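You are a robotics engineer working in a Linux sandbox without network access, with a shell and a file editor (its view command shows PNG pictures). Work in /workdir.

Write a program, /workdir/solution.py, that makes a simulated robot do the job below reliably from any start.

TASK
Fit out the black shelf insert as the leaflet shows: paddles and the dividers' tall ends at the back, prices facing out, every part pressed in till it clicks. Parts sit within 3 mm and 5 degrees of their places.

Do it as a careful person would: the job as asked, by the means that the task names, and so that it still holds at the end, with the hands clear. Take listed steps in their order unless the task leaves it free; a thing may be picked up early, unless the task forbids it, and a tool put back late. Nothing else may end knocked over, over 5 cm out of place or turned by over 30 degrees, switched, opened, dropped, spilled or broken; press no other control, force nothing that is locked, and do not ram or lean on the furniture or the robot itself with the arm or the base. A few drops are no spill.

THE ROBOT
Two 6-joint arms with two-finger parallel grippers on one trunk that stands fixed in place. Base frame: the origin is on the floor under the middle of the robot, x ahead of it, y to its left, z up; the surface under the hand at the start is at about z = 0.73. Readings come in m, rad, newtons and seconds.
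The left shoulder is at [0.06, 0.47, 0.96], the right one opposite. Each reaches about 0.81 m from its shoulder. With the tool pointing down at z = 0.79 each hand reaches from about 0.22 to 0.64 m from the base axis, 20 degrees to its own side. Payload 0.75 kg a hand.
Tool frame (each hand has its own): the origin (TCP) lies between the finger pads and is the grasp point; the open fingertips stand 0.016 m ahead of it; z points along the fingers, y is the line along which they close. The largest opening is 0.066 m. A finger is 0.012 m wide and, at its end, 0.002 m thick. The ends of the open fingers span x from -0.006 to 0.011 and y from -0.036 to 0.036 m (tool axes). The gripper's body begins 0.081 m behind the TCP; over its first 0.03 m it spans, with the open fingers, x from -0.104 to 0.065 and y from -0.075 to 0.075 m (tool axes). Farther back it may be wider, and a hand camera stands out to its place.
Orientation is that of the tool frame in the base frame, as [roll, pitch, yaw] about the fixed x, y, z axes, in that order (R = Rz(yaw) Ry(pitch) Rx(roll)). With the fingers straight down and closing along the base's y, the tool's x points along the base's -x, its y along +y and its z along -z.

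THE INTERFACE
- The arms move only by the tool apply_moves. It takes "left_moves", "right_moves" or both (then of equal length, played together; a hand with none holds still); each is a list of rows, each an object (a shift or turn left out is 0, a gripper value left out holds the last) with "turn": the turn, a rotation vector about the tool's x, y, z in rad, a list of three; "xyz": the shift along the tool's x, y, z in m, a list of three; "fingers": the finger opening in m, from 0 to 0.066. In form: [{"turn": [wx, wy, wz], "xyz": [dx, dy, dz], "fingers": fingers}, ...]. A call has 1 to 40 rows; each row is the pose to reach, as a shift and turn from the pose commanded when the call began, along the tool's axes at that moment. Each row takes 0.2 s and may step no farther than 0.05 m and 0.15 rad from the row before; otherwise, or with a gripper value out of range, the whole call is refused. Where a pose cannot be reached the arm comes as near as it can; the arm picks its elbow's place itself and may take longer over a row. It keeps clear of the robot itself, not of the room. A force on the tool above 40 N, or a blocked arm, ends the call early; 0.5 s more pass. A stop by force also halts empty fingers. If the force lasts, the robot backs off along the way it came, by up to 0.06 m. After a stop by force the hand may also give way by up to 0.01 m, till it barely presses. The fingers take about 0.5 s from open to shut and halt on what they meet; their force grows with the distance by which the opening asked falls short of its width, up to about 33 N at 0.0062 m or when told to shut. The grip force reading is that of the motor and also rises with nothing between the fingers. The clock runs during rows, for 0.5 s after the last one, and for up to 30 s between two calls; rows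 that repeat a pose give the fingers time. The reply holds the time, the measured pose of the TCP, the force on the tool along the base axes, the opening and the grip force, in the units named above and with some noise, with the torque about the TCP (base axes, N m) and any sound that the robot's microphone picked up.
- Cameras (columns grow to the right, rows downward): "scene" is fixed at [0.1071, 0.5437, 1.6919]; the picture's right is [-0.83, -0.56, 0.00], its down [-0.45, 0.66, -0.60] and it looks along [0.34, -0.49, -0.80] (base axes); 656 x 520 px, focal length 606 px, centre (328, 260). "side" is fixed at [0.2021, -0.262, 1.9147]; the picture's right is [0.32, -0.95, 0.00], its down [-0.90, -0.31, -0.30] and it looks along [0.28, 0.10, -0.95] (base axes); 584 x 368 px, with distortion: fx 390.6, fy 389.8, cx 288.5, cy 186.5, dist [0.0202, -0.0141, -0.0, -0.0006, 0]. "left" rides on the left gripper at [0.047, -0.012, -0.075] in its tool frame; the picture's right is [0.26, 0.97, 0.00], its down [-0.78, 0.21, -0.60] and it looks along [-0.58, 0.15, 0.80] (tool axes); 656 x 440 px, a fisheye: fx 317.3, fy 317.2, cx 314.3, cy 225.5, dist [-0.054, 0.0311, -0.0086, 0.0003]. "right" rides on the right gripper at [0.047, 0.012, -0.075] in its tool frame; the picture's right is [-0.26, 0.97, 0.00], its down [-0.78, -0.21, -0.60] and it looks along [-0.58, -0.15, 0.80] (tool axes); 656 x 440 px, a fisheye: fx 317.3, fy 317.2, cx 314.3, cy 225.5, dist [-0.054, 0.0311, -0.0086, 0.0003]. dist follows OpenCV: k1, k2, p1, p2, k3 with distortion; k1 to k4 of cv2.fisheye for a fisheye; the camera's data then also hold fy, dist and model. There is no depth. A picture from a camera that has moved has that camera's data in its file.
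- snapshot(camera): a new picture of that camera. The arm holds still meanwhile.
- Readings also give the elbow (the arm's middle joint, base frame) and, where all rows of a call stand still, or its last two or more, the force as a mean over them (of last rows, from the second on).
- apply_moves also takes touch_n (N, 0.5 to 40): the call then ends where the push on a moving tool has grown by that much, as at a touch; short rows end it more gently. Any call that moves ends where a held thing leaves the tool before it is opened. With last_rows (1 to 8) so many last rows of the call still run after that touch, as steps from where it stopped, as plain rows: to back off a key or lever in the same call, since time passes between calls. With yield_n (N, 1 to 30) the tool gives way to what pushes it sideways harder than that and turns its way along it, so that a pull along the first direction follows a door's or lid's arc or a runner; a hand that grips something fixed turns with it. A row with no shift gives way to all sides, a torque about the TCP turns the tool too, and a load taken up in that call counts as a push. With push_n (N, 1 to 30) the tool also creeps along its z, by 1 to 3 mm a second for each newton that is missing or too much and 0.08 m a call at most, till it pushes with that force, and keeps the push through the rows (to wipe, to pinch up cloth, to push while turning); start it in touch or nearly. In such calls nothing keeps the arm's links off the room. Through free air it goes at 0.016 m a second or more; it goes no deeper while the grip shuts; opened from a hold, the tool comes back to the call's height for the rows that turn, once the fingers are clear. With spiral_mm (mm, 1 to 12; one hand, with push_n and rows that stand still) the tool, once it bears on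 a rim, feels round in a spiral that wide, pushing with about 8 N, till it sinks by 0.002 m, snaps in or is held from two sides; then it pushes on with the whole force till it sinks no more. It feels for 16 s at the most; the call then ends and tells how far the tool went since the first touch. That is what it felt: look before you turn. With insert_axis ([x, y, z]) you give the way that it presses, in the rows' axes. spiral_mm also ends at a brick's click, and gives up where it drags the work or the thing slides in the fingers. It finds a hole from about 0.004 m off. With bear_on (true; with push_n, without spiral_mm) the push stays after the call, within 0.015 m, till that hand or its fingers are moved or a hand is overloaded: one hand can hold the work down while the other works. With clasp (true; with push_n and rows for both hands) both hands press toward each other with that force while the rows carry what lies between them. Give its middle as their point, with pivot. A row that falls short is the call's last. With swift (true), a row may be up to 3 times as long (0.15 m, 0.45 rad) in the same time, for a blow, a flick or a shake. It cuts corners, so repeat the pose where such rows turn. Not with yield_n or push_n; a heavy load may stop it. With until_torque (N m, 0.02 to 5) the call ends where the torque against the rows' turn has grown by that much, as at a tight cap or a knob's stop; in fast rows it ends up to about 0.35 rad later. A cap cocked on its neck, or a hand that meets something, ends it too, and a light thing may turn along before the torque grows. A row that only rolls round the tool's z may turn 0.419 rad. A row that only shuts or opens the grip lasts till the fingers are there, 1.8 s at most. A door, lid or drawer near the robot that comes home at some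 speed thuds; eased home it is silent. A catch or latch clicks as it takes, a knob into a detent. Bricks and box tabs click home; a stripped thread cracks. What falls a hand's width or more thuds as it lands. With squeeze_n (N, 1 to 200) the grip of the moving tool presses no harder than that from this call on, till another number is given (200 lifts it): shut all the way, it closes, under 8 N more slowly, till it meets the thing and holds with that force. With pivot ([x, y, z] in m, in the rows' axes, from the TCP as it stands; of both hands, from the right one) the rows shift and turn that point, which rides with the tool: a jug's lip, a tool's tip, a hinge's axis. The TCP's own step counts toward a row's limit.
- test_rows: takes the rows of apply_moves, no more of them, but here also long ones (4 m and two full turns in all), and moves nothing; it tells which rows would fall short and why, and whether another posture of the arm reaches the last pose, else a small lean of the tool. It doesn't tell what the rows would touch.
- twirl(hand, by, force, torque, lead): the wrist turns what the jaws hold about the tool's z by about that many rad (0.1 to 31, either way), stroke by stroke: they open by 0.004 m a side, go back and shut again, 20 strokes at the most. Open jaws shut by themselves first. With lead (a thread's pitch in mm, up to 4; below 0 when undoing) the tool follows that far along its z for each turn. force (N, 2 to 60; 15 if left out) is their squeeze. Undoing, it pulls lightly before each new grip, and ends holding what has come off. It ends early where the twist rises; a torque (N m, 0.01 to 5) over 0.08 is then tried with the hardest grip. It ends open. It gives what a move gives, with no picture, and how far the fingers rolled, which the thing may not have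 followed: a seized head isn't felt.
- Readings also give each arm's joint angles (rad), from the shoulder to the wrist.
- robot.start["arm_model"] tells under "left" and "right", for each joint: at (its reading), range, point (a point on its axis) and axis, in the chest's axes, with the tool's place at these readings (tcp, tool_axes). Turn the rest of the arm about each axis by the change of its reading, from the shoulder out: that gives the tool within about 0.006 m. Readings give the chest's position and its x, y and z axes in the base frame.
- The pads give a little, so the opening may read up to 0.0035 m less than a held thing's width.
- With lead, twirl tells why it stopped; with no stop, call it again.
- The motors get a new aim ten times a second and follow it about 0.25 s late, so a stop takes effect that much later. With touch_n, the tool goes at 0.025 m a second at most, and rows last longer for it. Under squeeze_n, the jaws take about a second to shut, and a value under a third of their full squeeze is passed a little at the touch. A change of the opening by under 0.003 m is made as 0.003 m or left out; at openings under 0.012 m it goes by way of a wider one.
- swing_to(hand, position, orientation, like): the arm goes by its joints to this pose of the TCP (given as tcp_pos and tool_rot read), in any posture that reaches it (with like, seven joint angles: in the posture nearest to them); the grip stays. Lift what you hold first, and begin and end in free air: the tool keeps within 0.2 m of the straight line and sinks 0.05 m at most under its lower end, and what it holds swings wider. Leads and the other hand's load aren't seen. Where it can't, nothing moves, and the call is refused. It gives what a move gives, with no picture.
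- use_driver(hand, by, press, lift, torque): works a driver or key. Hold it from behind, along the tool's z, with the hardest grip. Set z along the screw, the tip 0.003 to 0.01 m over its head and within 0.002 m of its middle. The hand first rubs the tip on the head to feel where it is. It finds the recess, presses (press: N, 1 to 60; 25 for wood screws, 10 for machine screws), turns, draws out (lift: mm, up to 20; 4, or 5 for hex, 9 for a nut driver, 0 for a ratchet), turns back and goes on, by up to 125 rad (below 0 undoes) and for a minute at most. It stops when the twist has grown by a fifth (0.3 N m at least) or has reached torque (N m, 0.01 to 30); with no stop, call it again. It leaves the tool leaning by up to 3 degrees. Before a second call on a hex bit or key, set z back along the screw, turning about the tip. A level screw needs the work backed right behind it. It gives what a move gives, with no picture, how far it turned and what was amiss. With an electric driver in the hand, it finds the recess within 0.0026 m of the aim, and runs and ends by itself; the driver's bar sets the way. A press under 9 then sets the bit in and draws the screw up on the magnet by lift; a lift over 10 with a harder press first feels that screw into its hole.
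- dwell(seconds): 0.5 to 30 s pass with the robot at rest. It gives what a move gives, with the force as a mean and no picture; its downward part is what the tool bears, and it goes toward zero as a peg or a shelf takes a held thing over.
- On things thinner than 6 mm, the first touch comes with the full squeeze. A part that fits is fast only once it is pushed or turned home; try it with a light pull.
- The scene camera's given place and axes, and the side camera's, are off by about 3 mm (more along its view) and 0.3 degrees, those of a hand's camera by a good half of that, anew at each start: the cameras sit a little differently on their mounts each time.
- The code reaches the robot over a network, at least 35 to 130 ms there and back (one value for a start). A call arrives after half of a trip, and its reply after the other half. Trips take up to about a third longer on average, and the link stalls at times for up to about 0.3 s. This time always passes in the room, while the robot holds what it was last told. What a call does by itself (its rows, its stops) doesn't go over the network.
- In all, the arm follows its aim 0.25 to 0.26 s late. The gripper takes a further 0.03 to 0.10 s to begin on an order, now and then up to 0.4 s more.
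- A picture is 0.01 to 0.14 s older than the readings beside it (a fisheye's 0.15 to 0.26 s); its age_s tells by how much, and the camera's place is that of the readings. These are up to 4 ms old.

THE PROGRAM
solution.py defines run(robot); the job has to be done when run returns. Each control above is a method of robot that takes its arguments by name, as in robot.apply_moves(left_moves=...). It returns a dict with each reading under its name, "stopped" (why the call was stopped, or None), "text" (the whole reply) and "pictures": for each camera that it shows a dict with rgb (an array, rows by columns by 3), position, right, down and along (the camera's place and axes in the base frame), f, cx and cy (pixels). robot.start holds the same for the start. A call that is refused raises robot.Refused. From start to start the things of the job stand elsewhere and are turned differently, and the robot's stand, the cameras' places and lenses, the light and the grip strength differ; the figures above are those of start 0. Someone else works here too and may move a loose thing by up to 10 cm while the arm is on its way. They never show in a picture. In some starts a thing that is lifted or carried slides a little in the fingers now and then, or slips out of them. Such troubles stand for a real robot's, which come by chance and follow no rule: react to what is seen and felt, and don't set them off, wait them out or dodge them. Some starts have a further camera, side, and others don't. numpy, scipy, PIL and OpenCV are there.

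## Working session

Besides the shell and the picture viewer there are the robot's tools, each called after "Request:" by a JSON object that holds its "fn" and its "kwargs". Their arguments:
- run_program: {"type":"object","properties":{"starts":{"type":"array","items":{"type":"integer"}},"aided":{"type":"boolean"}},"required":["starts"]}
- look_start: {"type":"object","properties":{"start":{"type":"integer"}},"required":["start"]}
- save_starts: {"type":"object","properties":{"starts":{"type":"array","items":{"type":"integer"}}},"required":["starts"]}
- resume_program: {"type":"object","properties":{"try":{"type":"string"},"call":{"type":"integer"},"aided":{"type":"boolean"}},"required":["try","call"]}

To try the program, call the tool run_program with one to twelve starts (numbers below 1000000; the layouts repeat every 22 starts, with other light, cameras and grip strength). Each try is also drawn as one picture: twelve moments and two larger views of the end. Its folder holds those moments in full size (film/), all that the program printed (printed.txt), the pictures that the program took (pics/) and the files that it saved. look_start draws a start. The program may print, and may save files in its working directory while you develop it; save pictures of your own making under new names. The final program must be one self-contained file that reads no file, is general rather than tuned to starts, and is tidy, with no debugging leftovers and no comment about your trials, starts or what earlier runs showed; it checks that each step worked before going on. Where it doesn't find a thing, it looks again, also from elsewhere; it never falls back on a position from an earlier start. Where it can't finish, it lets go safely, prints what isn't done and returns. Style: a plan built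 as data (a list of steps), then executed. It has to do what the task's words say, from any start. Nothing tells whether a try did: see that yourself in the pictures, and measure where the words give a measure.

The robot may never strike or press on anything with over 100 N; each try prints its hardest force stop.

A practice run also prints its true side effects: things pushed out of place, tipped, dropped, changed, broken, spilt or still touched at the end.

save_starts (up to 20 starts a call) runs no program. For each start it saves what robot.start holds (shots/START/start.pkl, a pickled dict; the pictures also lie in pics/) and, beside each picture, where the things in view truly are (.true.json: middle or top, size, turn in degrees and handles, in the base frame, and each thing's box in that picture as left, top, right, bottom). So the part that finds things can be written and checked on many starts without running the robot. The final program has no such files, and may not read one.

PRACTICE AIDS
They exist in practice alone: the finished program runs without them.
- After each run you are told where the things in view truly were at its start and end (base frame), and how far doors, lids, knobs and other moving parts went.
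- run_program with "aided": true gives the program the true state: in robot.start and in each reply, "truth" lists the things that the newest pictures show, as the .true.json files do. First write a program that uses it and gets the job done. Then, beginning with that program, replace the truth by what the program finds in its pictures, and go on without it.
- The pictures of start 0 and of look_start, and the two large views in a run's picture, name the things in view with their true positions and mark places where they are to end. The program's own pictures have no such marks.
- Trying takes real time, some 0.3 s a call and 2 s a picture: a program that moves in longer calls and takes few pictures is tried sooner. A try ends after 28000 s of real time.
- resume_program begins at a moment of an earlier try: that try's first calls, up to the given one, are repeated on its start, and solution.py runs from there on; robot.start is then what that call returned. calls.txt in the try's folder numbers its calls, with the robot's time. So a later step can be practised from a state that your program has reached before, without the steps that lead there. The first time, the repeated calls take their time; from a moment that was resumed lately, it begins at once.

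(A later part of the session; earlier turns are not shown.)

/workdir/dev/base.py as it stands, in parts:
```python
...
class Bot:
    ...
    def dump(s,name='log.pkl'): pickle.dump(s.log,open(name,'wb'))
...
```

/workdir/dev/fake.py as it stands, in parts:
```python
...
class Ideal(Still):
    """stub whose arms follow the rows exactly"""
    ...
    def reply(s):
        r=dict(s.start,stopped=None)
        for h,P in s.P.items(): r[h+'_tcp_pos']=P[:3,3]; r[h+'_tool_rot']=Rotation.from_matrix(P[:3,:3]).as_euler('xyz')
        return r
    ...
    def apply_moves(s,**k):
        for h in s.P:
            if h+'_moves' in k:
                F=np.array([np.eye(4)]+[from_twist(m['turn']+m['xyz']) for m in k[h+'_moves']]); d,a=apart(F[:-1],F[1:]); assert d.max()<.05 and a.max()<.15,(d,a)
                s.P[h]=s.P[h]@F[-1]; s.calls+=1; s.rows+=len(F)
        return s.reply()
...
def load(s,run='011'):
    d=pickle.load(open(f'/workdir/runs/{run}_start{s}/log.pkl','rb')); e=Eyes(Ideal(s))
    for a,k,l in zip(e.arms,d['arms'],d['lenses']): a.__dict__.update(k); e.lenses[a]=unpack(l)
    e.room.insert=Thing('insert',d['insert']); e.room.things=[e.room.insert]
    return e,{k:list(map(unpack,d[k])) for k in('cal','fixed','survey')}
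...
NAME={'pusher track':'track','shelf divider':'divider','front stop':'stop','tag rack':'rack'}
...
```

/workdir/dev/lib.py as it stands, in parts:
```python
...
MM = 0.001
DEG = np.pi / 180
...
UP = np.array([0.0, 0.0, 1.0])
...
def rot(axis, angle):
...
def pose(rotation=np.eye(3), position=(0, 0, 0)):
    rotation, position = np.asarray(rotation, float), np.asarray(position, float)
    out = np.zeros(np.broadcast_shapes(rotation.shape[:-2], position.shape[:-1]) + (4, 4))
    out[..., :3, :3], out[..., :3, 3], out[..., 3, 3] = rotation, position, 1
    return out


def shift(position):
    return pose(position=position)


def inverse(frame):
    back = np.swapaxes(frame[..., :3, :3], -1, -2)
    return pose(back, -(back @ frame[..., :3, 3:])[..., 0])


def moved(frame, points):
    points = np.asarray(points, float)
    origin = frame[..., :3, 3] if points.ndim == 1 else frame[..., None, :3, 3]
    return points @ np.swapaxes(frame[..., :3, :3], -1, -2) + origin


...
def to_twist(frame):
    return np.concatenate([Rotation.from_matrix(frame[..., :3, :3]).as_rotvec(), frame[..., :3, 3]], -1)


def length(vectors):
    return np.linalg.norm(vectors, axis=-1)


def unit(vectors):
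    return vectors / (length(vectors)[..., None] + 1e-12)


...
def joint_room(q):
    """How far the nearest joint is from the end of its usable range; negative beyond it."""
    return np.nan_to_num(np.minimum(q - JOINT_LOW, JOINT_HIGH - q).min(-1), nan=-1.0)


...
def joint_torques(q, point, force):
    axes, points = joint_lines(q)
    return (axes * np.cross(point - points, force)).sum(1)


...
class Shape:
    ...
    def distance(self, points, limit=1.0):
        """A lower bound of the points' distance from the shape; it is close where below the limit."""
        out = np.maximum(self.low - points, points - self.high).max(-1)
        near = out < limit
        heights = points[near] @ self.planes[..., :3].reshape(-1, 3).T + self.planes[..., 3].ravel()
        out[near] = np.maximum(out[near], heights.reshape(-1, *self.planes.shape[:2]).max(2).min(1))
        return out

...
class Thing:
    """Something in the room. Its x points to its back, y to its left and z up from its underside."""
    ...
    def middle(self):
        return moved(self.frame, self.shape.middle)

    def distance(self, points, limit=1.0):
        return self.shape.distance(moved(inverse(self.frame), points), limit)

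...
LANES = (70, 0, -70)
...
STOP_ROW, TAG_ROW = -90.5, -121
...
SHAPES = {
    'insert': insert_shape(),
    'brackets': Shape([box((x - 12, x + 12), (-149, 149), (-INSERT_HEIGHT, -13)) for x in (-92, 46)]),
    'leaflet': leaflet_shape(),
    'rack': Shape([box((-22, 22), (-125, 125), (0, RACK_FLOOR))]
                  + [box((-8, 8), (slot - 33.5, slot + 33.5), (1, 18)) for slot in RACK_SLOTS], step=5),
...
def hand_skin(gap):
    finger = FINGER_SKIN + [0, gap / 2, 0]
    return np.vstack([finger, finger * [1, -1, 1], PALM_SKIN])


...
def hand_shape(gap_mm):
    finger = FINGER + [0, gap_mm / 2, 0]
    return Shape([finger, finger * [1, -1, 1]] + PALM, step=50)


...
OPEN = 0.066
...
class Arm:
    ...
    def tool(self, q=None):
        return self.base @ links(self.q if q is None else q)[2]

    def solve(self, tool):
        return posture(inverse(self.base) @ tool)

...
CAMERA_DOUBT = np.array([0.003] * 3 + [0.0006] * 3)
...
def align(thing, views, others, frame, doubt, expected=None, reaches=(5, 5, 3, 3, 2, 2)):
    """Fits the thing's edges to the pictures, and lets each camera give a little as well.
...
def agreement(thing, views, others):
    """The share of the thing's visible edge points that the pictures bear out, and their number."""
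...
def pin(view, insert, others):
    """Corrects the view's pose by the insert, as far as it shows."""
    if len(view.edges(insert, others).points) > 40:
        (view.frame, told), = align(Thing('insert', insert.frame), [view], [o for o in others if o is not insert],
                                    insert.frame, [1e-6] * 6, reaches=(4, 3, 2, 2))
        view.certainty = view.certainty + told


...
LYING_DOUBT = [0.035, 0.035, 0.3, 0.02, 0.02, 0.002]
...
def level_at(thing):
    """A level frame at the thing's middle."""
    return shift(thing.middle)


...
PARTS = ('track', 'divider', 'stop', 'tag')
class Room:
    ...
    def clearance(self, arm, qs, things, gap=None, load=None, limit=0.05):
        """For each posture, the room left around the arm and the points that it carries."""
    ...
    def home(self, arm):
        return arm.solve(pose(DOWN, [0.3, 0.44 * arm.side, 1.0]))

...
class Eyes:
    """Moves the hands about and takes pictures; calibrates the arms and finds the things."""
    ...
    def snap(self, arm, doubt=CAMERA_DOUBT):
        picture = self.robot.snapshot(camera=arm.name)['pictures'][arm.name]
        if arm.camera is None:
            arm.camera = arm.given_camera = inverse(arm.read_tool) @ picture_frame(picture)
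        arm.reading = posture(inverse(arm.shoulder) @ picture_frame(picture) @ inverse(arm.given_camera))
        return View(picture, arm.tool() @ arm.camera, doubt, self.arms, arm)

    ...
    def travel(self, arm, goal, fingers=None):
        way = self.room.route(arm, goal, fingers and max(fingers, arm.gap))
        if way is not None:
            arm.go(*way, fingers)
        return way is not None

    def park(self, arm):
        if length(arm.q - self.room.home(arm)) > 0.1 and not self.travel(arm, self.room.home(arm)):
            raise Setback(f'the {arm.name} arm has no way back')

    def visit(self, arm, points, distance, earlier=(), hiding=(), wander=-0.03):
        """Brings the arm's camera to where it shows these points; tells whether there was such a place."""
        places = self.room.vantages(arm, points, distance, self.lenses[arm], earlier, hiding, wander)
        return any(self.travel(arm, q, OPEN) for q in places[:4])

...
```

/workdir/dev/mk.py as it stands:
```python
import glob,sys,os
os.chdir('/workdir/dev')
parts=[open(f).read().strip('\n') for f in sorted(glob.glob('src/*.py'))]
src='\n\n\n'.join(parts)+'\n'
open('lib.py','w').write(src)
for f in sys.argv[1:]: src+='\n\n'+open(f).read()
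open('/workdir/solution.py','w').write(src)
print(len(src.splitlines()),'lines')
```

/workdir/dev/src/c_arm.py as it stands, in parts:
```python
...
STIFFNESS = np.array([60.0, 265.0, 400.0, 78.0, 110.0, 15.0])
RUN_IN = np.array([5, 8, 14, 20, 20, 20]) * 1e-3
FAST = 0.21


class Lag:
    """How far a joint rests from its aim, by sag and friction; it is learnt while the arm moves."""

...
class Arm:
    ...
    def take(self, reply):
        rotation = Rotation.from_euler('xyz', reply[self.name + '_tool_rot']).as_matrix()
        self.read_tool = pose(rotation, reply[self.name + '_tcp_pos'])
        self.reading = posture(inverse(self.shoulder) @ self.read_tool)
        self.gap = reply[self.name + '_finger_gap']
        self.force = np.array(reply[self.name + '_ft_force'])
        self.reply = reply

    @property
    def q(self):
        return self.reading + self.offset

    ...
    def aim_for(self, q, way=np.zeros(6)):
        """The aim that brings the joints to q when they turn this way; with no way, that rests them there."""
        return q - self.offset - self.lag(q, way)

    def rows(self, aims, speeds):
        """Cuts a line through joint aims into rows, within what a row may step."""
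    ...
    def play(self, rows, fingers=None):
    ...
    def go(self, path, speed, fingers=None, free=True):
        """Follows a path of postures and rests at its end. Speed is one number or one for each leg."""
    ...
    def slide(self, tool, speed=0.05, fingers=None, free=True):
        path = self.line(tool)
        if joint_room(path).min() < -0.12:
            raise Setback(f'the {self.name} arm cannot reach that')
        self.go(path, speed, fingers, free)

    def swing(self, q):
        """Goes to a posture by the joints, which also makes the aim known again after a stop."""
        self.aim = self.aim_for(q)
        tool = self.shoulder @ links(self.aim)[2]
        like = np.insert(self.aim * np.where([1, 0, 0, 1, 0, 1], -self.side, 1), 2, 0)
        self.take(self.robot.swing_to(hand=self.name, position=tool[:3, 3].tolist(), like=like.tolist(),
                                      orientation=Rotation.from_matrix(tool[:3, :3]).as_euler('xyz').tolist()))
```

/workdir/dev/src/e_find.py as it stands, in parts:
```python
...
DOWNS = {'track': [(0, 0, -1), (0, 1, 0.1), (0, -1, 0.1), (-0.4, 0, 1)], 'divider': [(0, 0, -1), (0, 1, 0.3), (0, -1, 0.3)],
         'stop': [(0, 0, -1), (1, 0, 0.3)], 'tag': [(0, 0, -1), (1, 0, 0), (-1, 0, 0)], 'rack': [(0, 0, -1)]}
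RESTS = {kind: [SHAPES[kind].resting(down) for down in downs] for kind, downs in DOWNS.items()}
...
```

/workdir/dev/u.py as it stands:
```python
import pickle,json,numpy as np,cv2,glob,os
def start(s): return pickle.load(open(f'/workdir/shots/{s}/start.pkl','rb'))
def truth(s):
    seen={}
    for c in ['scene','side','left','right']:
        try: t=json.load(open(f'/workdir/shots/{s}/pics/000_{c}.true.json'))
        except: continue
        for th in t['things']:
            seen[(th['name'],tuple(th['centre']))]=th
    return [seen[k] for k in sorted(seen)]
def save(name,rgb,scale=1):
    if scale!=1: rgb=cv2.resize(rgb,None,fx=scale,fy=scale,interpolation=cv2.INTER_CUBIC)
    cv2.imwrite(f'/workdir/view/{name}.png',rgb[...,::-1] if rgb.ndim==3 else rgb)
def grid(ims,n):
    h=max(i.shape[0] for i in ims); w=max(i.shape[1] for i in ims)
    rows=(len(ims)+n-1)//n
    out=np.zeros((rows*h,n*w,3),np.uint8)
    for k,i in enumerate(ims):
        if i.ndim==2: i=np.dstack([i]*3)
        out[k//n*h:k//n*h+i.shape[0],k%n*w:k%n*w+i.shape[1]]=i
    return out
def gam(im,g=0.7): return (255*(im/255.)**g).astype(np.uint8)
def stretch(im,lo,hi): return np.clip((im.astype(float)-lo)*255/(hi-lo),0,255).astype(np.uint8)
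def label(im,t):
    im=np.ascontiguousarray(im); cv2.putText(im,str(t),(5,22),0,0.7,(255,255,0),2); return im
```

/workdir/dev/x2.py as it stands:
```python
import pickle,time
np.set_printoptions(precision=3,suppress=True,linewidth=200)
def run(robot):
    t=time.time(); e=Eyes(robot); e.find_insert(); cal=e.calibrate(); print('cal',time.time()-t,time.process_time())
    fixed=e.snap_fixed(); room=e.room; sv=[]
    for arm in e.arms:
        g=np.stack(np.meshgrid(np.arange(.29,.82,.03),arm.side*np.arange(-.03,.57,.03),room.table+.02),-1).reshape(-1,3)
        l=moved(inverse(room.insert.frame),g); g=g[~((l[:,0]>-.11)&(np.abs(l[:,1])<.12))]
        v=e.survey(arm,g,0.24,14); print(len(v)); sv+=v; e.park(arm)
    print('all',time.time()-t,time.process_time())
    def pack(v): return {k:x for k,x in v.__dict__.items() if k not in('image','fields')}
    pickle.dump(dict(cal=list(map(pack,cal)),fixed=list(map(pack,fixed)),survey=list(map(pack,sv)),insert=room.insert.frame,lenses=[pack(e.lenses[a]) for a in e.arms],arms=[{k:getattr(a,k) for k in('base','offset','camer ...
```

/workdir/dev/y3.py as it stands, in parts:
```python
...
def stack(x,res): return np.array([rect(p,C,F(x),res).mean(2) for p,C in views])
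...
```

```bash
cd /workdir/dev; cat > src/g_plan.py <<'EOF'
# ---------------------------------------------------------------- planning grips and regrips

# A pinch closes along an axis of the part. The pads start at one of its points and are drawn back along
# `out` until the fingers clear the part, and also the table if the part lies on the side given as `rest`.
Pinch = namedtuple('Pinch', 'axis width cost out rest points')
PINCHES = {
    'track': [Pinch(Y, 40, 0.3, (0, 0, 1), 0, [(x, 0, 5) for x in (-55, -40, -25, -10, 10)]),
              Pinch(Y, 38, 0.3, (0, 0, 1), None, [(44.5, 0, 46)]),
              Pinch(Z, 6, 0.0, (-1, 0, 0), None, [(-64, 0, 3)])]
    + [pinch for side in (1, -1) for pinch in (
        Pinch(X, 5, 0.0, (0, side, 1), None, [(44.5, 12 * side, 51)]),
        Pinch(Z, 6, 0.0, (0, side, 0), None, [(x, 10 * side, 3) for x in (-55, -20, 15)]))],
    'divider': [Pinch(Y, 4, 0.0, (-0.5, 0, 1), None, [(-56, 0, 28), (-41, 0, 38), (-24, 0, 47)]),
                Pinch(Y, 4, 0.0, (0, 0, 1), None, [(0, 0, 47), (30, 0, 47)]),
                Pinch(Y, 4, 0.0, (1, 0, 1), None, [(62, 0, 47)])]
    + [Pinch(Z, 4, 0.2, (0, side, 0), None, [(x, 6 * side, 2) for x in (-50, -20, 10, 45)]) for side in (1, -1)],
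    'stop': [Pinch(X, 3, 0.0, (0, 0, 1), None, [(0, y, 41) for y in (-17, 0, 17)]),
             Pinch(Y, 58, 0.4, (0, 0, 1), None, [(0, 0, 43)])]
    + [pinch for side in (1, -1) for pinch in (
        Pinch(Y, 58, 0.4, (-side, 0, 0), 1.5 - side / 2, [(0, 0, 18), (0, 0, 24)]),
        Pinch(Z, 8, 0.3, (side, 0, 0), None, [(5 * side, y, 4) for y in (-8, 8)]))],
    'tag': [Pinch(X, 7, 0.0, (0, 0, 1), None, [(0, y, 29) for y in (-17, 0, 17)]),
            Pinch(Y, 58, 0.4, (0, 0, 1), None, [(0, 0, 29)])]
    + [pinch for side in (1, -1) for pinch in (
        Pinch(Y, 58, 0.4, (-side, 0, 0), 1.5 - side / 2, [(0, 0, 22)]),
        Pinch(Z, 38, 0.4, (-side, 0, 0), 1.5 - side / 2, [(0, y, 19) for y in (-17, 17)]))],
}
PAD = np.array([3.2, 0, 10]) * MM
PAD_DOTS = np.array([(x, 0, z) for x in np.arange(-2.8, 10) for z in np.arange(2.5, 16)]) * MM
TIP_ROOM = 1.2 * MM
APPROACH = 0.04
PUT_COST, PASS_COST = 2.0, 3.0

Grip = namedtuple('Grip', 'hand width cost')  # hand is the tool's pose in the part's frame
Move = namedtuple('Move', 'action arm frame grip')  # take, put, pass or fit, with the part at this frame


def opening(width):
    return min(width + 0.016, OPEN)


@functools.lru_cache(None)
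def grips(kind):
    shape, found = SHAPES[kind], []
    for pinch in PINCHES[kind]:
        out, width = unit(np.array(pinch.out, float)), pinch.width * MM
        skin = np.vstack([hand_skin(width + 2.2 * TIP_ROOM), hand_skin(opening(width))])
        for point, lean, side in itertools.product(pinch.points, np.arange(-60, 61, 7.5) * DEG, (1, -1)):
            y, z = side * np.eye(3)[pinch.axis], -rot(pinch.axis, lean) @ out
            hand = pose(np.c_[np.cross(y, z), y, z], np.array(point) * MM) @ shift(-PAD)
            for _ in range(12):
                points = moved(hand, skin)
                room = shape.distance(points, 0.003).min()
                if pinch.rest is not None:
                    room = min(room, moved(RESTS[kind][int(pinch.rest)], points)[:, Z].min())
                if room > 0.97 * TIP_ROOM:
                    break
                hand = shift((TIP_ROOM - room) * out) @ hand
            area = min((shape.distance(moved(hand, PAD_DOTS + [0, face * width / 2, 0]), 0.001) < 1e-4).sum() for face in (1, -1))
            if room > 0.97 * TIP_ROOM and area >= 14:
                lever = length(moved(hand, PAD) - shape.middle)
                found.append(Grip(hand, width, pinch.cost + (8 + 200 * lever) / area))
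    return found


def rising(tool):
    """The way up from a grip that runs along the pads."""
    across = tool[..., :3, Y]
    return unit(UP - across * across[..., Z:])


def strain(room):
    """A cost that grows as a joint comes near its end."""
    return np.where(room > 0, 1.5 * np.exp(-np.abs(room) / 0.1), np.inf)


def tightness(room):
    """A cost that grows as the room around the hand shrinks."""
    return np.where(room > 0, np.exp(-np.abs(room) / 0.003) + 0.3 * np.exp(-np.abs(room) / 0.015), np.inf)


class Planner:
    """Finds the cheapest chain of grips from where a part is to its seat, by way of the table or from hand to hand."""

    def __init__(self, room):
        self.room = room

    @functools.lru_cache(None)
    def stations(self, kind):
        """Poses of a part on the table and poses in the air between the hands."""
        front = self.room.insert.frame[X, 3] + SHAPES['insert'].low[X]
        spots = [pose(rot(Z, yaw * DEG), [front + x, y, self.room.table]) @ rest for rest in RESTS[kind][:3]
                 for x in (-0.11, -0.06, 0, 0.07) for y in np.arange(-0.42, 0.43, 0.06) for yaw in range(0, 360, 15)]
        middles = self.room.random.uniform([front - 0.1, -0.05, 0.11], [front - 0.06, 0.05, 0.16], (2000, 3))
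        meetings = pose(Rotation.random(len(middles), 0).as_matrix(), middles + self.room.table * UP)
        return np.array(spots), meetings @ shift(-SHAPES[kind].middle)

    def rough_costs(self, arm, grip, frames, in_air):
        """What the joints' ranges and the table alone make of this grip with the part at these frames."""
        tools, costs = frames @ grip.hand, np.full(len(frames), np.inf)
        lowest = (tools[:, Z, :3] @ hand_shape(round(opening(grip.width) / MM)).corners.T + tools[:, Z, 3:]).min(1)
        fit = lowest > self.room.table + (0.05 if in_air else 0.0007)
        fit &= tools[:, Z, Z] < 0.3 if in_air else np.abs(tools[:, Z, Y]) < 0.35
        ends = tools[fit], self.backed_off(tools[fit], APPROACH, in_air)
        costs[fit] = strain(np.minimum(*(joint_room(arm.solve(end)) for end in ends)))
        return costs

    @staticmethod
    def backed_off(tool, distance, in_air):
        return shift(distance * (-tool[..., :3, Z] if in_air else rising(tool))) @ tool

    def cost(self, arm, grip, part, frame, in_air=False, extra=()):
        """The cost of coming to this grip, or of leaving it, with the part at this frame."""
        cost = self.rough_costs(arm, grip, frame[None], in_air)[0]
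        if np.isinf(cost):
            return cost
        qs = arm.solve(np.array([self.backed_off(frame @ grip.hand, share * APPROACH, in_air) for share in (0, 0.3, 0.6, 1)]))
        things = [thing for thing in self.room.things if thing is not part] + list(extra)
        room = self.room.clearance(arm, qs, things, opening(grip.width), limit=0.03).min()
        own = Thing(part.kind, frame).distance(moved(arm.tool(qs), hand_skin(opening(grip.width))), 0.002).min()
        return cost + tightness(room if own > 0.5 * TIP_ROOM else 0)

    @functools.lru_cache(None)
    def tables(self, kind):
        """For every arm and grip: the rough costs at the stations, and the cost of meeting every other grip."""
        holds = list(itertools.product(self.room.arms, grips(kind)))
        meetings = np.array([self.meeting_costs(grip, kind) for grip in grips(kind)])
        apart_only = np.full(meetings.shape, np.inf)
        return (*(np.array([self.rough_costs(arm, grip, frames, in_air) for arm, grip in holds], np.float32)
                  for frames, in_air in zip(self.stations(kind), (False, True))),
                np.block([[apart_only, meetings], [meetings, apart_only]]))

    @functools.lru_cache(None)
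    def open_hands(self, kind):
        return np.array([moved(grip.hand, hand_skin(opening(grip.width))[::7]) for grip in grips(kind)])

    def meeting_costs(self, grip, kind):
        hand = Thing('arm', grip.hand, hand_shape(round(opening(grip.width) / MM)))
        return 3 * tightness(hand.distance(self.open_hands(kind), 0.04).min(1) - 0.01)

    def crowding(self, part, spots):
        """The cost of setting the part down at these spots, by how near other things are."""
        points = moved(spots, part.shape.points[::len(part.shape.points) // 25]) * [1, 1, 0] + (self.room.table + 0.006) * UP
        things = [thing for thing in self.room.things if thing is not part]
        room = np.min([thing.distance(points, 0.08).min(1) for thing in things], 0)
        return np.where(room > 0.02, np.exp(-np.abs(room - 0.02) / 0.02), np.inf) + 0.5 * np.abs(spots[:, Y, 3] - part.middle[Y])

    def plan(self, part, seats):
        """The cost and the moves that bring the part to one of these frames; no moves if there is no way."""
        holds = list(itertools.product(self.room.arms, grips(part.kind)))
        holder = next((arm for arm in self.room.arms if arm.held and arm.held.part is part), None)
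        if holder:
            holds.append((holder, Grip(inverse(holder.held.grip), holder.held.width, 0)))
            first = np.r_[np.full(len(holds) - 1, np.inf), 0]
        else:
            first = np.array([self.cost(arm, grip, part, part.frame) + grip.cost for arm, grip in holds])
        last = np.array([[self.cost(arm, grip, part, seat) for seat in seats] for arm, grip in holds])
        if np.isinf(first.min() + last.min()):
            return np.inf, []
        if (first + last.min(1)).min() < first.min() + last.min() + PUT_COST:
            chain, moves = [np.argmin(first + last.min(1))], []
            cost = (first + last.min(1)).min()
        else:
            cost, chain, moves = self.regrips(part, holds, first, last.min(1))
            if not chain:
                return np.inf, []
        take = [] if holder else [Move('take', holds[chain[0]][0], part.frame, holds[chain[0]][1])]
        return cost, take + moves + [Move('fit', holds[chain[-1]][0], seats[last[chain[-1]].argmin()], holds[chain[-1]][1])]

    def regrips(self, part, holds, first, last):
        """Searches the chains of holds by their rough costs, and checks the best one's links until one stands."""
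        spots, meetings = self.stations(part.kind)
        on_table, in_air, pairs = self.tables(part.kind)
        if len(holds) > len(pairs):
            arm, grip = holds[-1]
            on_table = np.vstack([on_table, self.rough_costs(arm, grip, spots, False)])
            in_air = np.vstack([in_air, self.rough_costs(arm, grip, meetings, True)])
            pairs = np.pad(pairs, (0, 1), constant_values=np.inf)
            pairs[-1, :-1] = np.where([other is arm for other, _ in holds[:-1]], np.inf, np.tile(self.meeting_costs(grip, part.kind), 2))
        on_table = on_table + self.crowding(part, spots) / 2
        with np.errstate(divide='ignore'):
            puts, passes = (-np.log(np.exp(-20.0 * costs) @ np.exp(-20.0 * costs).T) / 20
                            for costs in (on_table.astype(float), in_air.astype(float)))
        links = np.stack([puts + PUT_COST, passes + PASS_COST + pairs], -1) + np.array([grip.cost for _, grip in holds])[:, None]
        checked = {}
        for _ in range(150):
            cheapest, totals, befores = links.min(2), [first], []
            for _ in range(3):
                sums = totals[-1][:, None] + cheapest
                befores.append(sums.argmin(0))
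                totals.append(sums.min(0))
            totals = np.array(totals) + last
            if np.isinf(totals.min()):
                break
            depth, end = np.unravel_index(totals.argmin(), totals.shape)
            chain = [end]
            for before in befores[:depth][::-1]:
                chain.insert(0, before[chain[0]])
            keys = [(a, b, links[a, b].argmin()) for a, b in zip(chain, chain[1:])]
            extra = 0
            for a, b, airborne in set(keys) - set(checked):
                frames, costs = (meetings, in_air) if airborne else (spots, on_table)
                rise, checked[a, b, airborne] = self.check_link(part, holds[a], holds[b], frames, costs[a] + costs[b], airborne)
                links[a, b, airborne] += rise
                extra += rise
            if extra < 0.7:
                return totals.min() + extra, chain, [move for key in keys for move in checked[key]]
        return np.inf, [], []

    def check_link(self, part, giver, taker, frames, rough, in_air):
        """How much dearer than thought the best station is for this change of grip, and its moves."""
        best, frame = np.inf, None
        for i in np.argsort(rough)[:10]:
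            if rough[i] < best - 0.2:
                cost = rough[i]
                for (arm, grip), (other, other_grip) in ((giver, taker), (taker, giver)):
                    if np.isfinite(cost):
                        bodies = other.bodies(other.solve(frames[i] @ other_grip.hand))[:2] if in_air else []
                        cost += self.cost(arm, grip, part, frames[i], in_air, bodies) - self.rough_costs(arm, grip, frames[i:i + 1], in_air)[0]
                if cost < best:
                    best, frame = cost, frames[i]
        moves = [Move('hold out' if in_air else 'put', giver[0], frame, giver[1]),
                 Move('take over' if in_air else 'take', taker[0], frame, taker[1])]
        return max(best - rough.min() - 1.0, 0), moves
EOF
sed -i "s/'stop': \[(0, 0, -1), (1, 0, 0.3)\]/'stop': [(0, 0, -1), (1, 0, 0.3), (-1, 0, 0.3)]/" src/e_find.py
python3 mk.py x2.py; python3 -c "
from fake import *
import collections
for k in PARTS:
    t=time.time(); g=grips(k); print(k,len(g),round(time.time()-t,1),collections.Counter((round(x.width*1e3)) for x in g), np.percentile([x.cost for x in g],[0,50,100]))
for s in (1,16):
    tr=u.truth(s)
    for k,f in pickle.load(open(f'things{s}.pkl','rb')):
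        t=Thing(k,f); c=min(tr,key=lambda k:length(np.array(k['centre'])-t.middle))
        print(k,c['size'],c['yaw'],c['tilt'],'X',round(np.degrees(np.arctan2(f[1,0],f[0,0]))),'Y',round(np.degrees(np.arctan2(f[1,1],f[0,1]))),f[2,:3], f[:3,3] if k in('insert','leaflet') else '')
"
```

```text
1407 lines
track 455 0.3 Counter({6: 230, 40: 123, 5: 68, 38: 34}) [0.079 0.128 1.234]
divider 472 0.3 Counter({4: 472}) [0.063 0.405 1.618]
stop 380 0.2 Counter({58: 142, 8: 136, 3: 102}) [0.06  0.62  0.837]
tag 292 0.1 Counter({38: 104, 7: 102, 58: 86}) [0.055 0.538 0.753]
insert [0.058, 0.017, 0.052] 90.0 99 X 0 Y 90 [0. 0. 1.] [ 0.591 -0.024  0.753]
leaflet [0.02, 0.15, 0.06] -119.0 94 X -1 Y 89 [ 0.006 -0.001  1.   ] [ 0.732 -0.002  0.732]
rack [0.25, 0.044, 0.018] -92.0 0 X 177 Y -93 [-0.019  0.002  1.   ] 
track [0.04, 0.15, 0.058] -88.0 0 X 1 Y 91 [ 0.003 -0.004  1.   ] 
track [0.04, 0.15, 0.058] 169.0 91 X 79 Y 18 [ 0.01  -1.    -0.018] 
track [0.04, 0.15, 0.058] -88.0 91 X -179 Y 85 [-0.003 -1.    -0.025] 
divider [0.02, 0.15, 0.06] -151.0 98 X 119 Y 29 [ 0.    -0.991 -0.137] 
divider [0.02, 0.15, 0.06] -119.0 94 X 151 Y 58 [-0.005 -0.997 -0.071] 
divider [0.02, 0.15, 0.06] -99.0 0 X -10 Y 80 [-0.009  0.007  1.   ] 
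divider [0.02, 0.15, 0.06] -151.0 98 X -61 Y -150 [-0.002  0.991 -0.134] 
stop [0.058, 0.017, 0.052] -66.0 99 X 25 Y -66 [-0.989 -0.002 -0.145] 
stop [0.058, 0.017, 0.052] 90.0 99 X 178 Y 89 [-0.991  0.002 -0.137] 
stop [0.058, 0.017, 0.052] 55.0 99 X 145 Y 54 [-0.992 -0.001 -0.13 ] 
insert [0.058, 0.017, 0.052] 11.0 91 X 0 Y 90 [0. 0. 1.] [ 0.595 -0.025  0.752]
leaflet [0.02, 0.15, 0.06] -108.0 91 X -1 Y 89 [0.008 0.001 1.   ] [ 0.738 -0.043  0.731]
rack [0.25, 0.044, 0.018] -95.0 0 X -6 Y 84 [0.006 0.002 1.   ] 
track [0.04, 0.15, 0.058] -90.0 0 X 0 Y 90 [0.002 0.012 1.   ] 
track [0.04, 0.15, 0.058] 46.0 91 X -44 Y -129 [ 0.002 -1.    -0.021] 
track [0.04, 0.15, 0.058] 86.0 91 X -4 Y -102 [-0.002 -1.    -0.012] 
divider [0.02, 0.15, 0.06] -64.0 98 X -154 Y 114 [-0.004 -0.991 -0.132] 
divider [0.02, 0.15, 0.06] -87.0 0 X 2 Y 92 [-0.006  0.006  1.   ] 
divider [0.02, 0.15, 0.06] -89.0 0 X 0 Y 90 [0.005 0.009 1.   ] 
divider [0.02, 0.15, 0.06] -108.0 91 X 162 Y 72 [ 0.    -0.99  -0.144] 
stop [0.058, 0.017, 0.052] 11.0 91 X 76 Y 10 [-1.     0.008 -0.017] 
stop [0.058, 0.017, 0.052] 91.0 99 X 177 Y 91 [-0.989  0.01  -0.15 ] 
stop [0.058, 0.017, 0.052] -79.0 99 X 12 Y -79 [-0.982 -0.003 -0.191] 
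```

```bash
cd /workdir/dev; cat >> fake.py <<'EOF'
def seat(ins,x,y,turn=0): return ins.frame@pose(rot(Z,turn),[x*MM,y*MM,0])
def true_things(tr,rng=None,table=.73):
    out=[]
    for c in tr:
        k=NAME.get(c['name'],'tag' if 'lane tag' in c['name'] else None)
        if not k: continue
        r=RESTS[k][0 if c['tilt']<45 else 1+(rng.integers(2) if rng else 0)]
        y=-r[:3,Y]; 
        if abs(y[2])>.5: yaw=(c['yaw']+90)*DEG-np.arctan2(r[1,0],r[0,0])
        else: yaw=c['yaw']*DEG-np.arctan2(y[1],y[0])
        t=Thing(k,pose(rot(Z,yaw),c['centre'][:2]+[table+(.008 if k=='tag' else 0)])@r)
        if k=='tag': t.colour=c['name'].split()[0]
        out.append(t)
    return out
def ideal(s,seed=0):
    e=Eyes(Ideal(s)); room=e.room; room.insert=Thing('insert',shift([.592,-.022,.75]))
    room.things=[room.insert,Thing('brackets',room.insert.frame),Thing('leaflet',shift([.735,-.02,.73]))]+true_things(u.truth(s),np.random.default_rng(s+seed))
    return e
EOF
cat > t2.py <<'EOF'
from fake import *
import sys
P=None
for s in map(int,sys.argv[1:]):
    e=ideal(s); room=e.room; ins=room.insert
    if P is None: P=Planner(room); arms=room.arms
    P.room=room; room.arms=arms
    todo=[t for t in room.things if t.kind in PARTS]
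    steps=[('track',0,y) for y in (0,-70,70)]+[('divider',0,y) for y in (35,105,-35,-105)]+[('stop',STOP_ROW,y) for y in LANES]+[('tag',TAG_ROW,y) for y in LANES[::-1]]
    out=[];t0=time.time()
    for k,x,y in steps:
        seats=[seat(ins,x,y)]+([seat(ins,x,y,np.pi)] if k=='stop' else [])
        c=[t for t in todo if t.kind==k and (k!='tag' or t.colour==dict(zip(LANES,('red','yellow','green')))[y])]
        ps=[P.plan(t,seats) for t in c]; i=int(np.argmin([p[0] for p in ps])); cost,moves=ps[i]
        out.append('%s%.1f:%s'%(k[0:2],cost,''.join({'take':m.arm.name[0].upper(),'put':'_','hold out':'^','take over':m.arm.name[0].upper(),'fit':''}[m.action]+('%d'%round(m.grip.width*1e3) if 'take' in m.action else '') for m in moves)))
        if not moves: out[-1]+='!!!%s'%c[i].middle
        todo.remove(c[i]); c[i].frame=seats[0]
    print(s,round(time.time()-t0),' '.join(out),flush=True)
EOF
export OMP_NUM_THREADS=1 OPENBLAS_NUM_THREADS=1; timeout 560 python3 t2.py 0 1 2
```

```text
0 144 tr7.0:R5_R40 tr6.3:R6_R5_R38 trinf:!!![ 0.77  -0.495  0.75 ] di1.4:L4 di0.8:L4 di3.2:L4_R4 di3.9:L4^R4 st4.6:R8_L58 st5.0:R8_R58 st5.4:R8_R58 ta3.1:L7_R58 ta4.4:L7_R58 ta4.1:L7_L58
1 32 tr4.6:R40 tr5.8:R5_R38 tr5.9:R6^L40 di2.0:L4 di1.0:L4 di4.2:L4^R4 di4.2:L4^R4 st2.5:L58 st5.0:R8_R58 st4.9:R8_R58 ta3.1:L7_R58 ta4.4:L7_R58 ta2.9:L58
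2 29 tr4.5:R40 tr6.1:R6_R5_R38 tr6.6:R6^L40 di1.4:L4 di0.7:L4 di3.0:L4_R4 di4.1:L4^R4 st4.6:R8_L58 st3.3:R58 stinf:!!![ 0.668 -0.18   0.736] ta3.2:L7_R58 ta4.5:L7_R58 ta3.0:L58
```

```bash
cd /workdir/dev; python3 - <<'EOF'
import re
p='src/c_arm.py'; s=open(p).read()
s=s.replace("""        self.reply = reply

""","""        self.reply = reply
        if self.held:
            self.held.part.frame = self.tool() @ self.held.grip

""")
s=s.replace("""FAST = 0.21

""","""FAST = 0.21

Held = namedtuple('Held', 'part grip width')  # grip is the part's pose in the tool's frame

""")
s+='''
    def grip(self, opening):
        self.play([self.aim] * 3, opening)

    def press(self, point, force):
        """Pushes down at this point with about this force, then lets up."""
        q, start = self.q, self.aim
        pushed = self.aim_for(q, np.array([0, 1, 1, 0, 0, 0])) + joint_torques(q, point, -force * UP) / STIFFNESS
        self.play(self.rows([pushed], [0.025]) + [pushed] * 3)
        self.play(self.rows([start], [0.1]))
'''
open(p,'w').write(s)
EOF
cat > dbg.py <<'EOF'
import pickle,time,base64,re
np.set_printoptions(precision=3,suppress=True,linewidth=200)
def pack(v): return {k:x for k,x in v.__dict__.items() if k not in('image','fields')}
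def mm(x): return (np.asarray(x)*1e3).round(1)
class Spy:
    def __init__(s,r): s.r=r; s.start=r.start; s.Refused=r.Refused; s.n=0; s.loud=False; s.clock=0
    def __getattr__(s,k):
        def f(**a):
            rep=getattr(s.r,k)(**a); s.n+=1; s.clock=rep.get('clock',s.clock)
            extra=[l for l in rep['text'].splitlines() if not re.match(r'(left_|right_|clock|chest)',l)]
            if k!='snapshot' and (s.loud or rep.get('stopped') or 'sound' in rep['text']): print('   >',s.n,k,extra,[x for x in rep if not re.match('left_|right_|chest|clock|text|pictures|stopped|truth',x)])
            return rep
        return f
def restore(robot,s):
    d=STATE[s]; e=Eyes(robot)
    for arm in e.arms: arm.swing(e.room.home(arm))
    for a,k in zip(e.arms,d['arms']): a.__dict__.update({n:k[n] for n in('base','offset','camera','given_camera')})
    for arm in e.arms: arm.go([arm.q],FAST,OPEN); e.lenses[arm]=e.snap(arm)
    e.room.things=[Thing(k,f) for k,f in d['things']]; e.room.insert=e.room.things[0]
    return e
def which(robot):
    p=np.array(robot.start['left_tcp_pos'])
    return min(STATE,key=lambda s:length(STATE[s]['pos']-p))
EOF
cat > mkstate.py <<'EOF'
from fake import *
import base64
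S={}
for s in (1,5,11,16):
    try: th=pickle.load(open(f'things{s}.pkl','rb'))
    except: continue
    d=pickle.load(open(f'/workdir/runs/011_start{s}/log.pkl','rb'))
    S[s]=dict(arms=d['arms'],things=th,pos=np.array(u.start(s)['left_tcp_pos']))
open('state.py','w').write('import pickle,base64\nSTATE=pickle.loads(base64.b64decode(%r))\n'%base64.b64encode(pickle.dumps(S)))
EOF
python3 mk.py; python3 mkstate.py
cat > x3.py <<'EOF'
LOG=[]
def show(arm,tag,want=None):
    print(tag,'gap',mm(arm.gap),'gf',arm.reply[arm.name+'_grasp_force'],'F',arm.force,'pos',mm(arm.tool()[:3,3]),'' if want is None else ('err',mm(arm.tool()[:3,3]-want[:3,3]),mm(to_twist(inverse(want)@arm.tool())[:3])))
def note(tag,views,things): LOG.append((tag,[pack(v) for v in views],[(t.kind,t.frame) for t in things]))
def take(e,P,part,mv):
    arm,grip=mv.arm,mv.grip; room=e.room; others=[t for t in room.things if t is not part]
    pts=moved(part.frame,part.shape.points[::6])
    e.visit(arm,pts,0.15); v1=e.snap(arm)
    hov=P.backed_off(part.frame@grip.hand,APPROACH,False)
    assert e.travel(arm,arm.solve(hov),opening(grip.width))
    v2=e.snap(arm,CAMERA_DOUBT*0.3); f0=part.frame
    align(part,[v1,v2],others,level_at(part),LYING_DOUBT)
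    print('refit',mm(to_twist(inverse(f0)@part.frame)),agreement(part,[v1],others),agreement(part,[v2],others)); note('take',[v1,v2],[part])
    T=part.frame@grip.hand
    arm.slide(P.backed_off(T,0.015,False),0.05); show(arm,'pre',P.backed_off(T,0.015,False))
    arm.slide(T,0.03,free=False); show(arm,'at',T)
    arm.grip(0.0); show(arm,'shut',T)
    arm.held=Held(part,inverse(T)@part.frame,grip.width)
    arm.slide(P.backed_off(T,APPROACH,False),0.04); show(arm,'up')
def measure(e,arm,other_view=True):
    part=arm.held.part; room=e.room; o=room.other(arm)
    others=[t for t in room.things if t is not part]
    views=[e.snap(arm)]
    if other_view: views.append(e.snap(o))
    for v in views:
        f=v.frame; pin(v,room.insert,room.things); print('  pin',mm(to_twist(inverse(f)@v.frame)),agreement(room.insert,[v],room.things))
    tool=arm.tool(); part.frame=tool@arm.held.grip; f0=part.frame
    align(part,views,others,tool@shift(PAD),[.02,.05,.02,.002,.002,.002])
    print('  held',mm(to_twist(inverse(f0)@part.frame)),[np.round(agreement(part,[v],others),2) for v in views]); note('held',views,[part,room.insert])
    arm.held=arm.held._replace(grip=inverse(tool)@part.frame)
def fit(e,P,part,mv,how):
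    arm=mv.arm; room=e.room; o=room.other(arm); seat=mv.frame
    hov=lambda h:shift(h*UP)@seat@inverse(arm.held.grip)
    assert e.travel(arm,arm.solve(hov(0.03)))
    arm.slide(hov(0.016),0.04)
    print('visit',e.visit(o,moved(part.frame,part.shape.points[::6]),0.2))
    measure(e,arm); print('off',mm(to_twist(inverse(seat)@part.frame)))
    arm.slide(hov(0.024),0.05); arm.slide(hov(0.012),0.03)
    measure(e,arm); print('off',mm(to_twist(inverse(seat)@part.frame)))
    e.robot.loud=True
    for h in (0.005,0.0,-0.004):
        arm.slide(hov(h),0.02,free=False); show(arm,'down %g'%h); print('   off',mm(to_twist(inverse(seat)@part.frame)))
    measure(e,arm); print('off',mm(to_twist(inverse(seat)@part.frame)))
    if how=='own':
        for F in (6,12,18,25,31):
            q=arm.q; pushed=arm.aim_for(q,np.array([0,1,1,0,0,0]))+joint_torques(q,moved(links(q)[2],PAD),-F*UP)/STIFFNESS
            arm.play(arm.rows([pushed],[0.025])+[pushed]*3); show(arm,'press %d'%F); print('   off',mm(to_twist(inverse(seat)@part.frame)))
            if 'click' in arm.reply['text']: print(arm.reply['text']); break
        arm.play(arm.rows([arm.aim_for(arm.q)],[0.1]))
    else:
        rep=e.robot.apply_moves(**{arm.name+'_moves':[{}]*3},push_n=25,spiral_mm=3,insert_axis=(-UP@arm.tool()[:3,:3]).tolist())
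        arm.take(rep); show(arm,'spiral'); print(rep['text']); arm.aim=arm.aim_for(arm.q)
    e.robot.loud=False
    show(arm,'relaxed'); w=arm.held.width
    arm.held=None; arm.grip(w+0.008); show(arm,'open')
    arm.slide(shift(0.04*UP)@arm.tool(),0.04); arm.swing(arm.q)
    views=[e.snap(arm),e.snap(o)]
    for v in views: pin(v,room.insert,room.things)
    others=[t for t in room.things if t is not part]
    align(part,views,others,part.frame,[.05,.05,.05,.003,.003,.003]); print('end',mm(to_twist(inverse(seat)@part.frame))); note('end',views,[part,room.insert])
    e.park(o)
def run(robot):
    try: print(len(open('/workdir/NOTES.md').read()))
    except Exception as x: print('no read',x)
    robot=Spy(robot); e=restore(robot,which(robot)); room=e.room; P=Planner(room)
    try:
        for kind,x,y,how in (('track',0,0,'own'),('divider',0,105,'spiral')):
            part=[t for t in room.things if t.kind==kind and t.frame[2,2]>.9][0]
            cost,moves=P.plan(part,[room.insert.frame@shift([x*MM,y*MM,0])]); print('==',kind,cost,[(m.action,m.arm.name) for m in moves],mm(moves[0].grip.hand[:3,3]),moves[0].grip.hand[:3,2],robot.clock)
            take(e,P,part,moves[0]); fit(e,P,part,moves[-1],how); e.park(moves[0].arm)
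    finally: pickle.dump(LOG,open('log.pkl','wb'))
EOF
python3 mk.py state.py dbg.py x3.py
```

```text
1407 lines
1509 lines
```

Request:
{"fn": "run_program", "kwargs": {"starts": [1]}}

```text
start 1: the program crashed; ended at 62 s after 15 calls; force stops 0; side effects: pusher is still touched; picture: runs/012_start1/film.png
truly, at the start (base frame, m): pusher track middle [0.539, -0.216, 0.759], turned -88.0 degrees; pusher track middle [0.562, -0.338, 0.75], turned -88.0 degrees; pusher track middle [0.377, -0.449, 0.75], turned 169.0 degrees; shelf divider middle [0.64, 0.167, 0.738], turned -119.0 degrees; shelf divider middle [0.59, 0.25, 0.76], turned -90.0 degrees; shelf divider middle [0.553, 0.307, 0.76], turned -99.0 degrees; shelf divider middle [0.612, 0.441, 0.736], turned -151.0 degrees; front stop middle [0.423, 0.039, 0.736], turned 90.0 degrees; front stop middle [0.637, -0.423, 0.736], turned 55.0 degrees; front stop middle [0.43, -0.291, 0.736], turned -66.0 degrees; red lane tag middle [0.432, 0.18, 0.757], turned -92.0 degrees; yellow lane tag middle [0.439, 0.356, 0.757], turned -92.0 degrees; green lane tag middle [0.435, 0.268, 0.757], turned -92.0 degrees; tag rack middle [0.435, 0.268, 0.739], turned -92.0 degrees
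truly, at the end (base frame, m): pusher track middle [0.54, -0.214, 0.798], turned -88.0 degrees; pusher track middle [0.562, -0.338, 0.75], turned -88.0 degrees; pusher track middle [0.377, -0.449, 0.75], turned 169.0 degrees; shelf divider middle [0.64, 0.167, 0.738], turned -119.0 degrees; shelf divider middle [0.59, 0.25, 0.76], turned -90.0 degrees; shelf divider middle [0.553, 0.307, 0.76], turned -99.0 degrees; shelf divider middle [0.612, 0.441, 0.736], turned -151.0 degrees; front stop middle [0.423, 0.039, 0.736], turned 90.0 degrees; front stop middle [0.637, -0.423, 0.736], turned 55.0 degrees; front stop middle [0.43, -0.291, 0.736], turned -66.0 degrees; red lane tag middle [0.432, 0.18, 0.757], turned -92.0 degrees; yellow lane tag middle [0.439, 0.356, 0.757], turned -92.0 degrees; green lane tag middle [0.435, 0.268, 0.757], turned -92.0 degrees; pusher shelf leaflet middle [0.829, -0.001, 0.863], turned -91.0 degrees; tag rack middle [0.435, 0.268, 0.739], turned -92.0 degrees; gold bottle cap middle [0.485, 0.77, 0.872], turned -102.0 degrees
5354
== track 6.470570687253142 [('take', 'right'), ('put', 'right'), ('take', 'right'), ('fit', 'right')] [ 44.5 -12.8  62.8] [ 0.     0.259 -0.966] 7.5
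refit [ 5.1  5.3 -0.3  0.7  0.6  0.3] (np.float64(0.6213134317893962), 295) (np.float64(0.8084114958507377), 297)
pre gap 20.6 gf 0.0 F [-1.5 -0.1 -2.7] pos [ 585.7 -229.5  807.3] ('err', array([ 1.1,  0.8, -0.6]), array([ 3.5, -0.1, -1.8]))
at gap 20.6 gf 0.1 F [-8.6 -3.2 -2.4] pos [ 584.  -231.3  792.4] ('err', array([-0.5, -1. , -0.5]), array([-1.1, -0.1,  3.2]))
shut gap 5.0 gf 33.2 F [-4.9 -1.9 -0.8] pos [ 584.2 -231.2  792.7] ('err', array([-0.3, -0.9, -0.2]), array([-1.1, -0. ,  3.2]))
up gap 5.0 gf 32.9 F [18.   6.2 -1. ] pos [ 584.5 -229.9  832.3] 
Traceback (most recent call last):
  File "solution.py", line 1508, in run
    take(e,P,part,moves[0]); fit(e,P,part,moves[-1],how); e.park(moves[0].arm)
                             ~~~^^^^^^^^^^^^^^^^^^^^^^^^
  File "solution.py", line 1472, in fit
    assert e.travel(arm,arm.solve(hov(0.03)))
           ~~~~~~~~^^^^^^^^^^^^^^^^^^^^^^^^^^
AssertionError
```

```bash
cd /workdir/dev; cat > t3.py <<'EOF'
from fake import *
e=ideal(1); room=e.room; ins=room.insert; P=Planner(room); room.things=room.things[:3]
steps=[('track',0,y) for y in (0,-70,70)]+[('divider',0,y) for y in (35,105,-35,-105)]+[('stop',STOP_ROW,y) for y in LANES]+[('tag',TAG_ROW,y) for y in LANES[::-1]]
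for k,x,y in steps:
    part=Thing(k,seat(ins,x,y)); print(k,y)
    for arm in room.arms:
        r=[(P.cost(arm,g,part,part.frame),g) for g in grips(k)]
        for w in sorted({g.width for g in grips(k)}):
            rr=sorted([x for x in r if x[1].width==w and np.isfinite(x[0])],key=lambda x:x[0]+x[1].cost)
            for c,g in rr[:1]:
                q=arm.solve(part.frame@g.hand); print('   ',arm.name[0],round(w*1e3),len(rr),'c %.2f g %.2f'%(c,g.cost),(moved(g.hand,PAD)*1e3).round(),'z',g.hand[:3,2].round(2),'xz %.1f'%g.hand[2,0],'q',q.round(2),'room',round(room.clearance(arm,q,room.things,opening(w))[0]*1e3,1))
    room.things.append(part)
EOF
python3 t3.py
```

```text
track 0
    r 40 6 c 2.08 g 1.19 [-55.   0.  10.] z [ 0.79  0.   -0.61] xz -0.8 q [ 0.96  1.07  1.06 -1.17  0.78  1.75] room 0.5
track -70
    r 38 5 c 0.95 g 0.51 [44.  0. 46.] z [ 0.79  0.   -0.61] xz -0.8 q [ 0.74  1.05  0.98 -1.08  0.66  1.48] room 8.4
    r 40 38 c 1.40 g 0.90 [-55.   0.   9.] z [ 0.38  0.   -0.92] xz 0.4 q [ 0.76  0.94  1.1  -0.36  0.85 -2.17] room 0.5
track 70
    l 40 18 c 1.59 g 1.12 [-55.   0.  10.] z [ 0.61  0.   -0.79] xz 0.6 q [-0.88  1.    1.08  0.75  0.76  1.78] room 0.5
divider 35
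    l 4 20 c 0.97 g 0.11 [-56.   0.  28.] z [ 0.76  0.   -0.66] xz -0.8 q [-0.96  1.06  0.99  1.01  0.82 -1.59] room 11.2
divider 105
    l 4 54 c 0.21 g 0.09 [-41.   0.  38.] z [ 0.66  0.   -0.75] xz 0.7 q [-0.84  0.88  1.26  0.9   0.68  1.67] room 21.4
divider -35
    r 4 45 c 0.33 g 0.09 [-41.   0.  38.] z [ 0.76  0.   -0.66] xz -0.8 q [ 0.89  0.94  1.19 -1.1   0.72  1.65] room 21.2
divider -105
    r 4 63 c 0.13 g 0.08 [-24.   0.  47.] z [ 0.66  0.   -0.75] xz -0.7 q [ 0.75  0.8   1.37 -0.92  0.6   1.43] room 30.1
stop 70
    l 3 36 c 0.33 g 0.06 [ 0.  0. 41.] z [ 0.   -0.5  -0.87] xz -0.5 q [-0.63  0.9   1.1  -0.55  0.89  1.24] room 11.7
    l 58 19 c 0.25 g 0.61 [ 0.  0. 43.] z [ 0.61  0.   -0.79] xz 0.6 q [-0.94  0.86  1.25  0.78  0.77  1.71] room 12.8
    r 3 6 c 1.11 g 0.07 [  0. -17.  41.] z [ 0.    0.71 -0.71] xz -0.7 q [ 0.68  1.05  0.92  0.85  0.82 -1.39] room 5.3
stop 0
    l 3 18 c 0.76 g 0.07 [ 0. 17. 41.] z [ 0.   -0.71 -0.71] xz -0.7 q [-0.64  0.98  1.06 -0.91  0.8   1.49] room 5.3
    l 58 5 c 2.06 g 0.62 [ 0.  0. 43.] z [ 0.79  0.   -0.61] xz 0.8 q [-1.06  1.08  0.94  1.07  0.91  1.47] room 0.7
    r 3 27 c 0.43 g 0.06 [ 0.  0. 41.] z [ 0.    0.61 -0.79] xz -0.6 q [ 0.63  0.93  1.09  0.72  0.84 -1.36] room 9.7
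    r 58 9 c 1.32 g 0.62 [ 0.  0. 43.] z [ 0.79  0.   -0.61] xz 0.8 q [ 1.02  0.94  1.23 -1.2   0.82 -1.31] room 0.7
stop -70
    r 3 40 c 0.22 g 0.06 [ 0.  0. 41.] z [ 0.    0.38 -0.92] xz -0.4 q [ 0.6   0.84  1.18  0.4   0.94 -1.18] room 13.6
    r 58 9 c 1.02 g 0.69 [-4.  0. 24.] z [ 0.87  0.   -0.5 ] xz -0.9 q [ 0.97  0.85  1.6  -1.65  0.8   2.31] room 1.3
tag -70
    r 58 21 c 0.18 g 0.49 [ 0.  0. 29.] z [ 0.5   0.   -0.87] xz 0.5 q [ 0.89  0.74  1.48 -0.66  0.68 -1.77] room 12.8
tag 0
    l 58 3 c 1.85 g 0.68 [-7.  0. 22.] z [ 0.79  0.   -0.61] xz 0.8 q [-1.12  1.06  1.07  1.13  0.91  1.32] room 0.8
    r 58 4 c 1.22 g 0.64 [-6.  0. 22.] z [ 0.87  0.   -0.5 ] xz -0.9 q [ 1.11  0.96  1.35 -1.44  0.9   2.14] room 1.3
tag 70
    l 58 4 c 1.09 g 0.64 [-6.  0. 22.] z [ 0.87  0.   -0.5 ] xz -0.9 q [-1.08  0.9   1.48  1.51  0.87 -2.23] room 1.3
```

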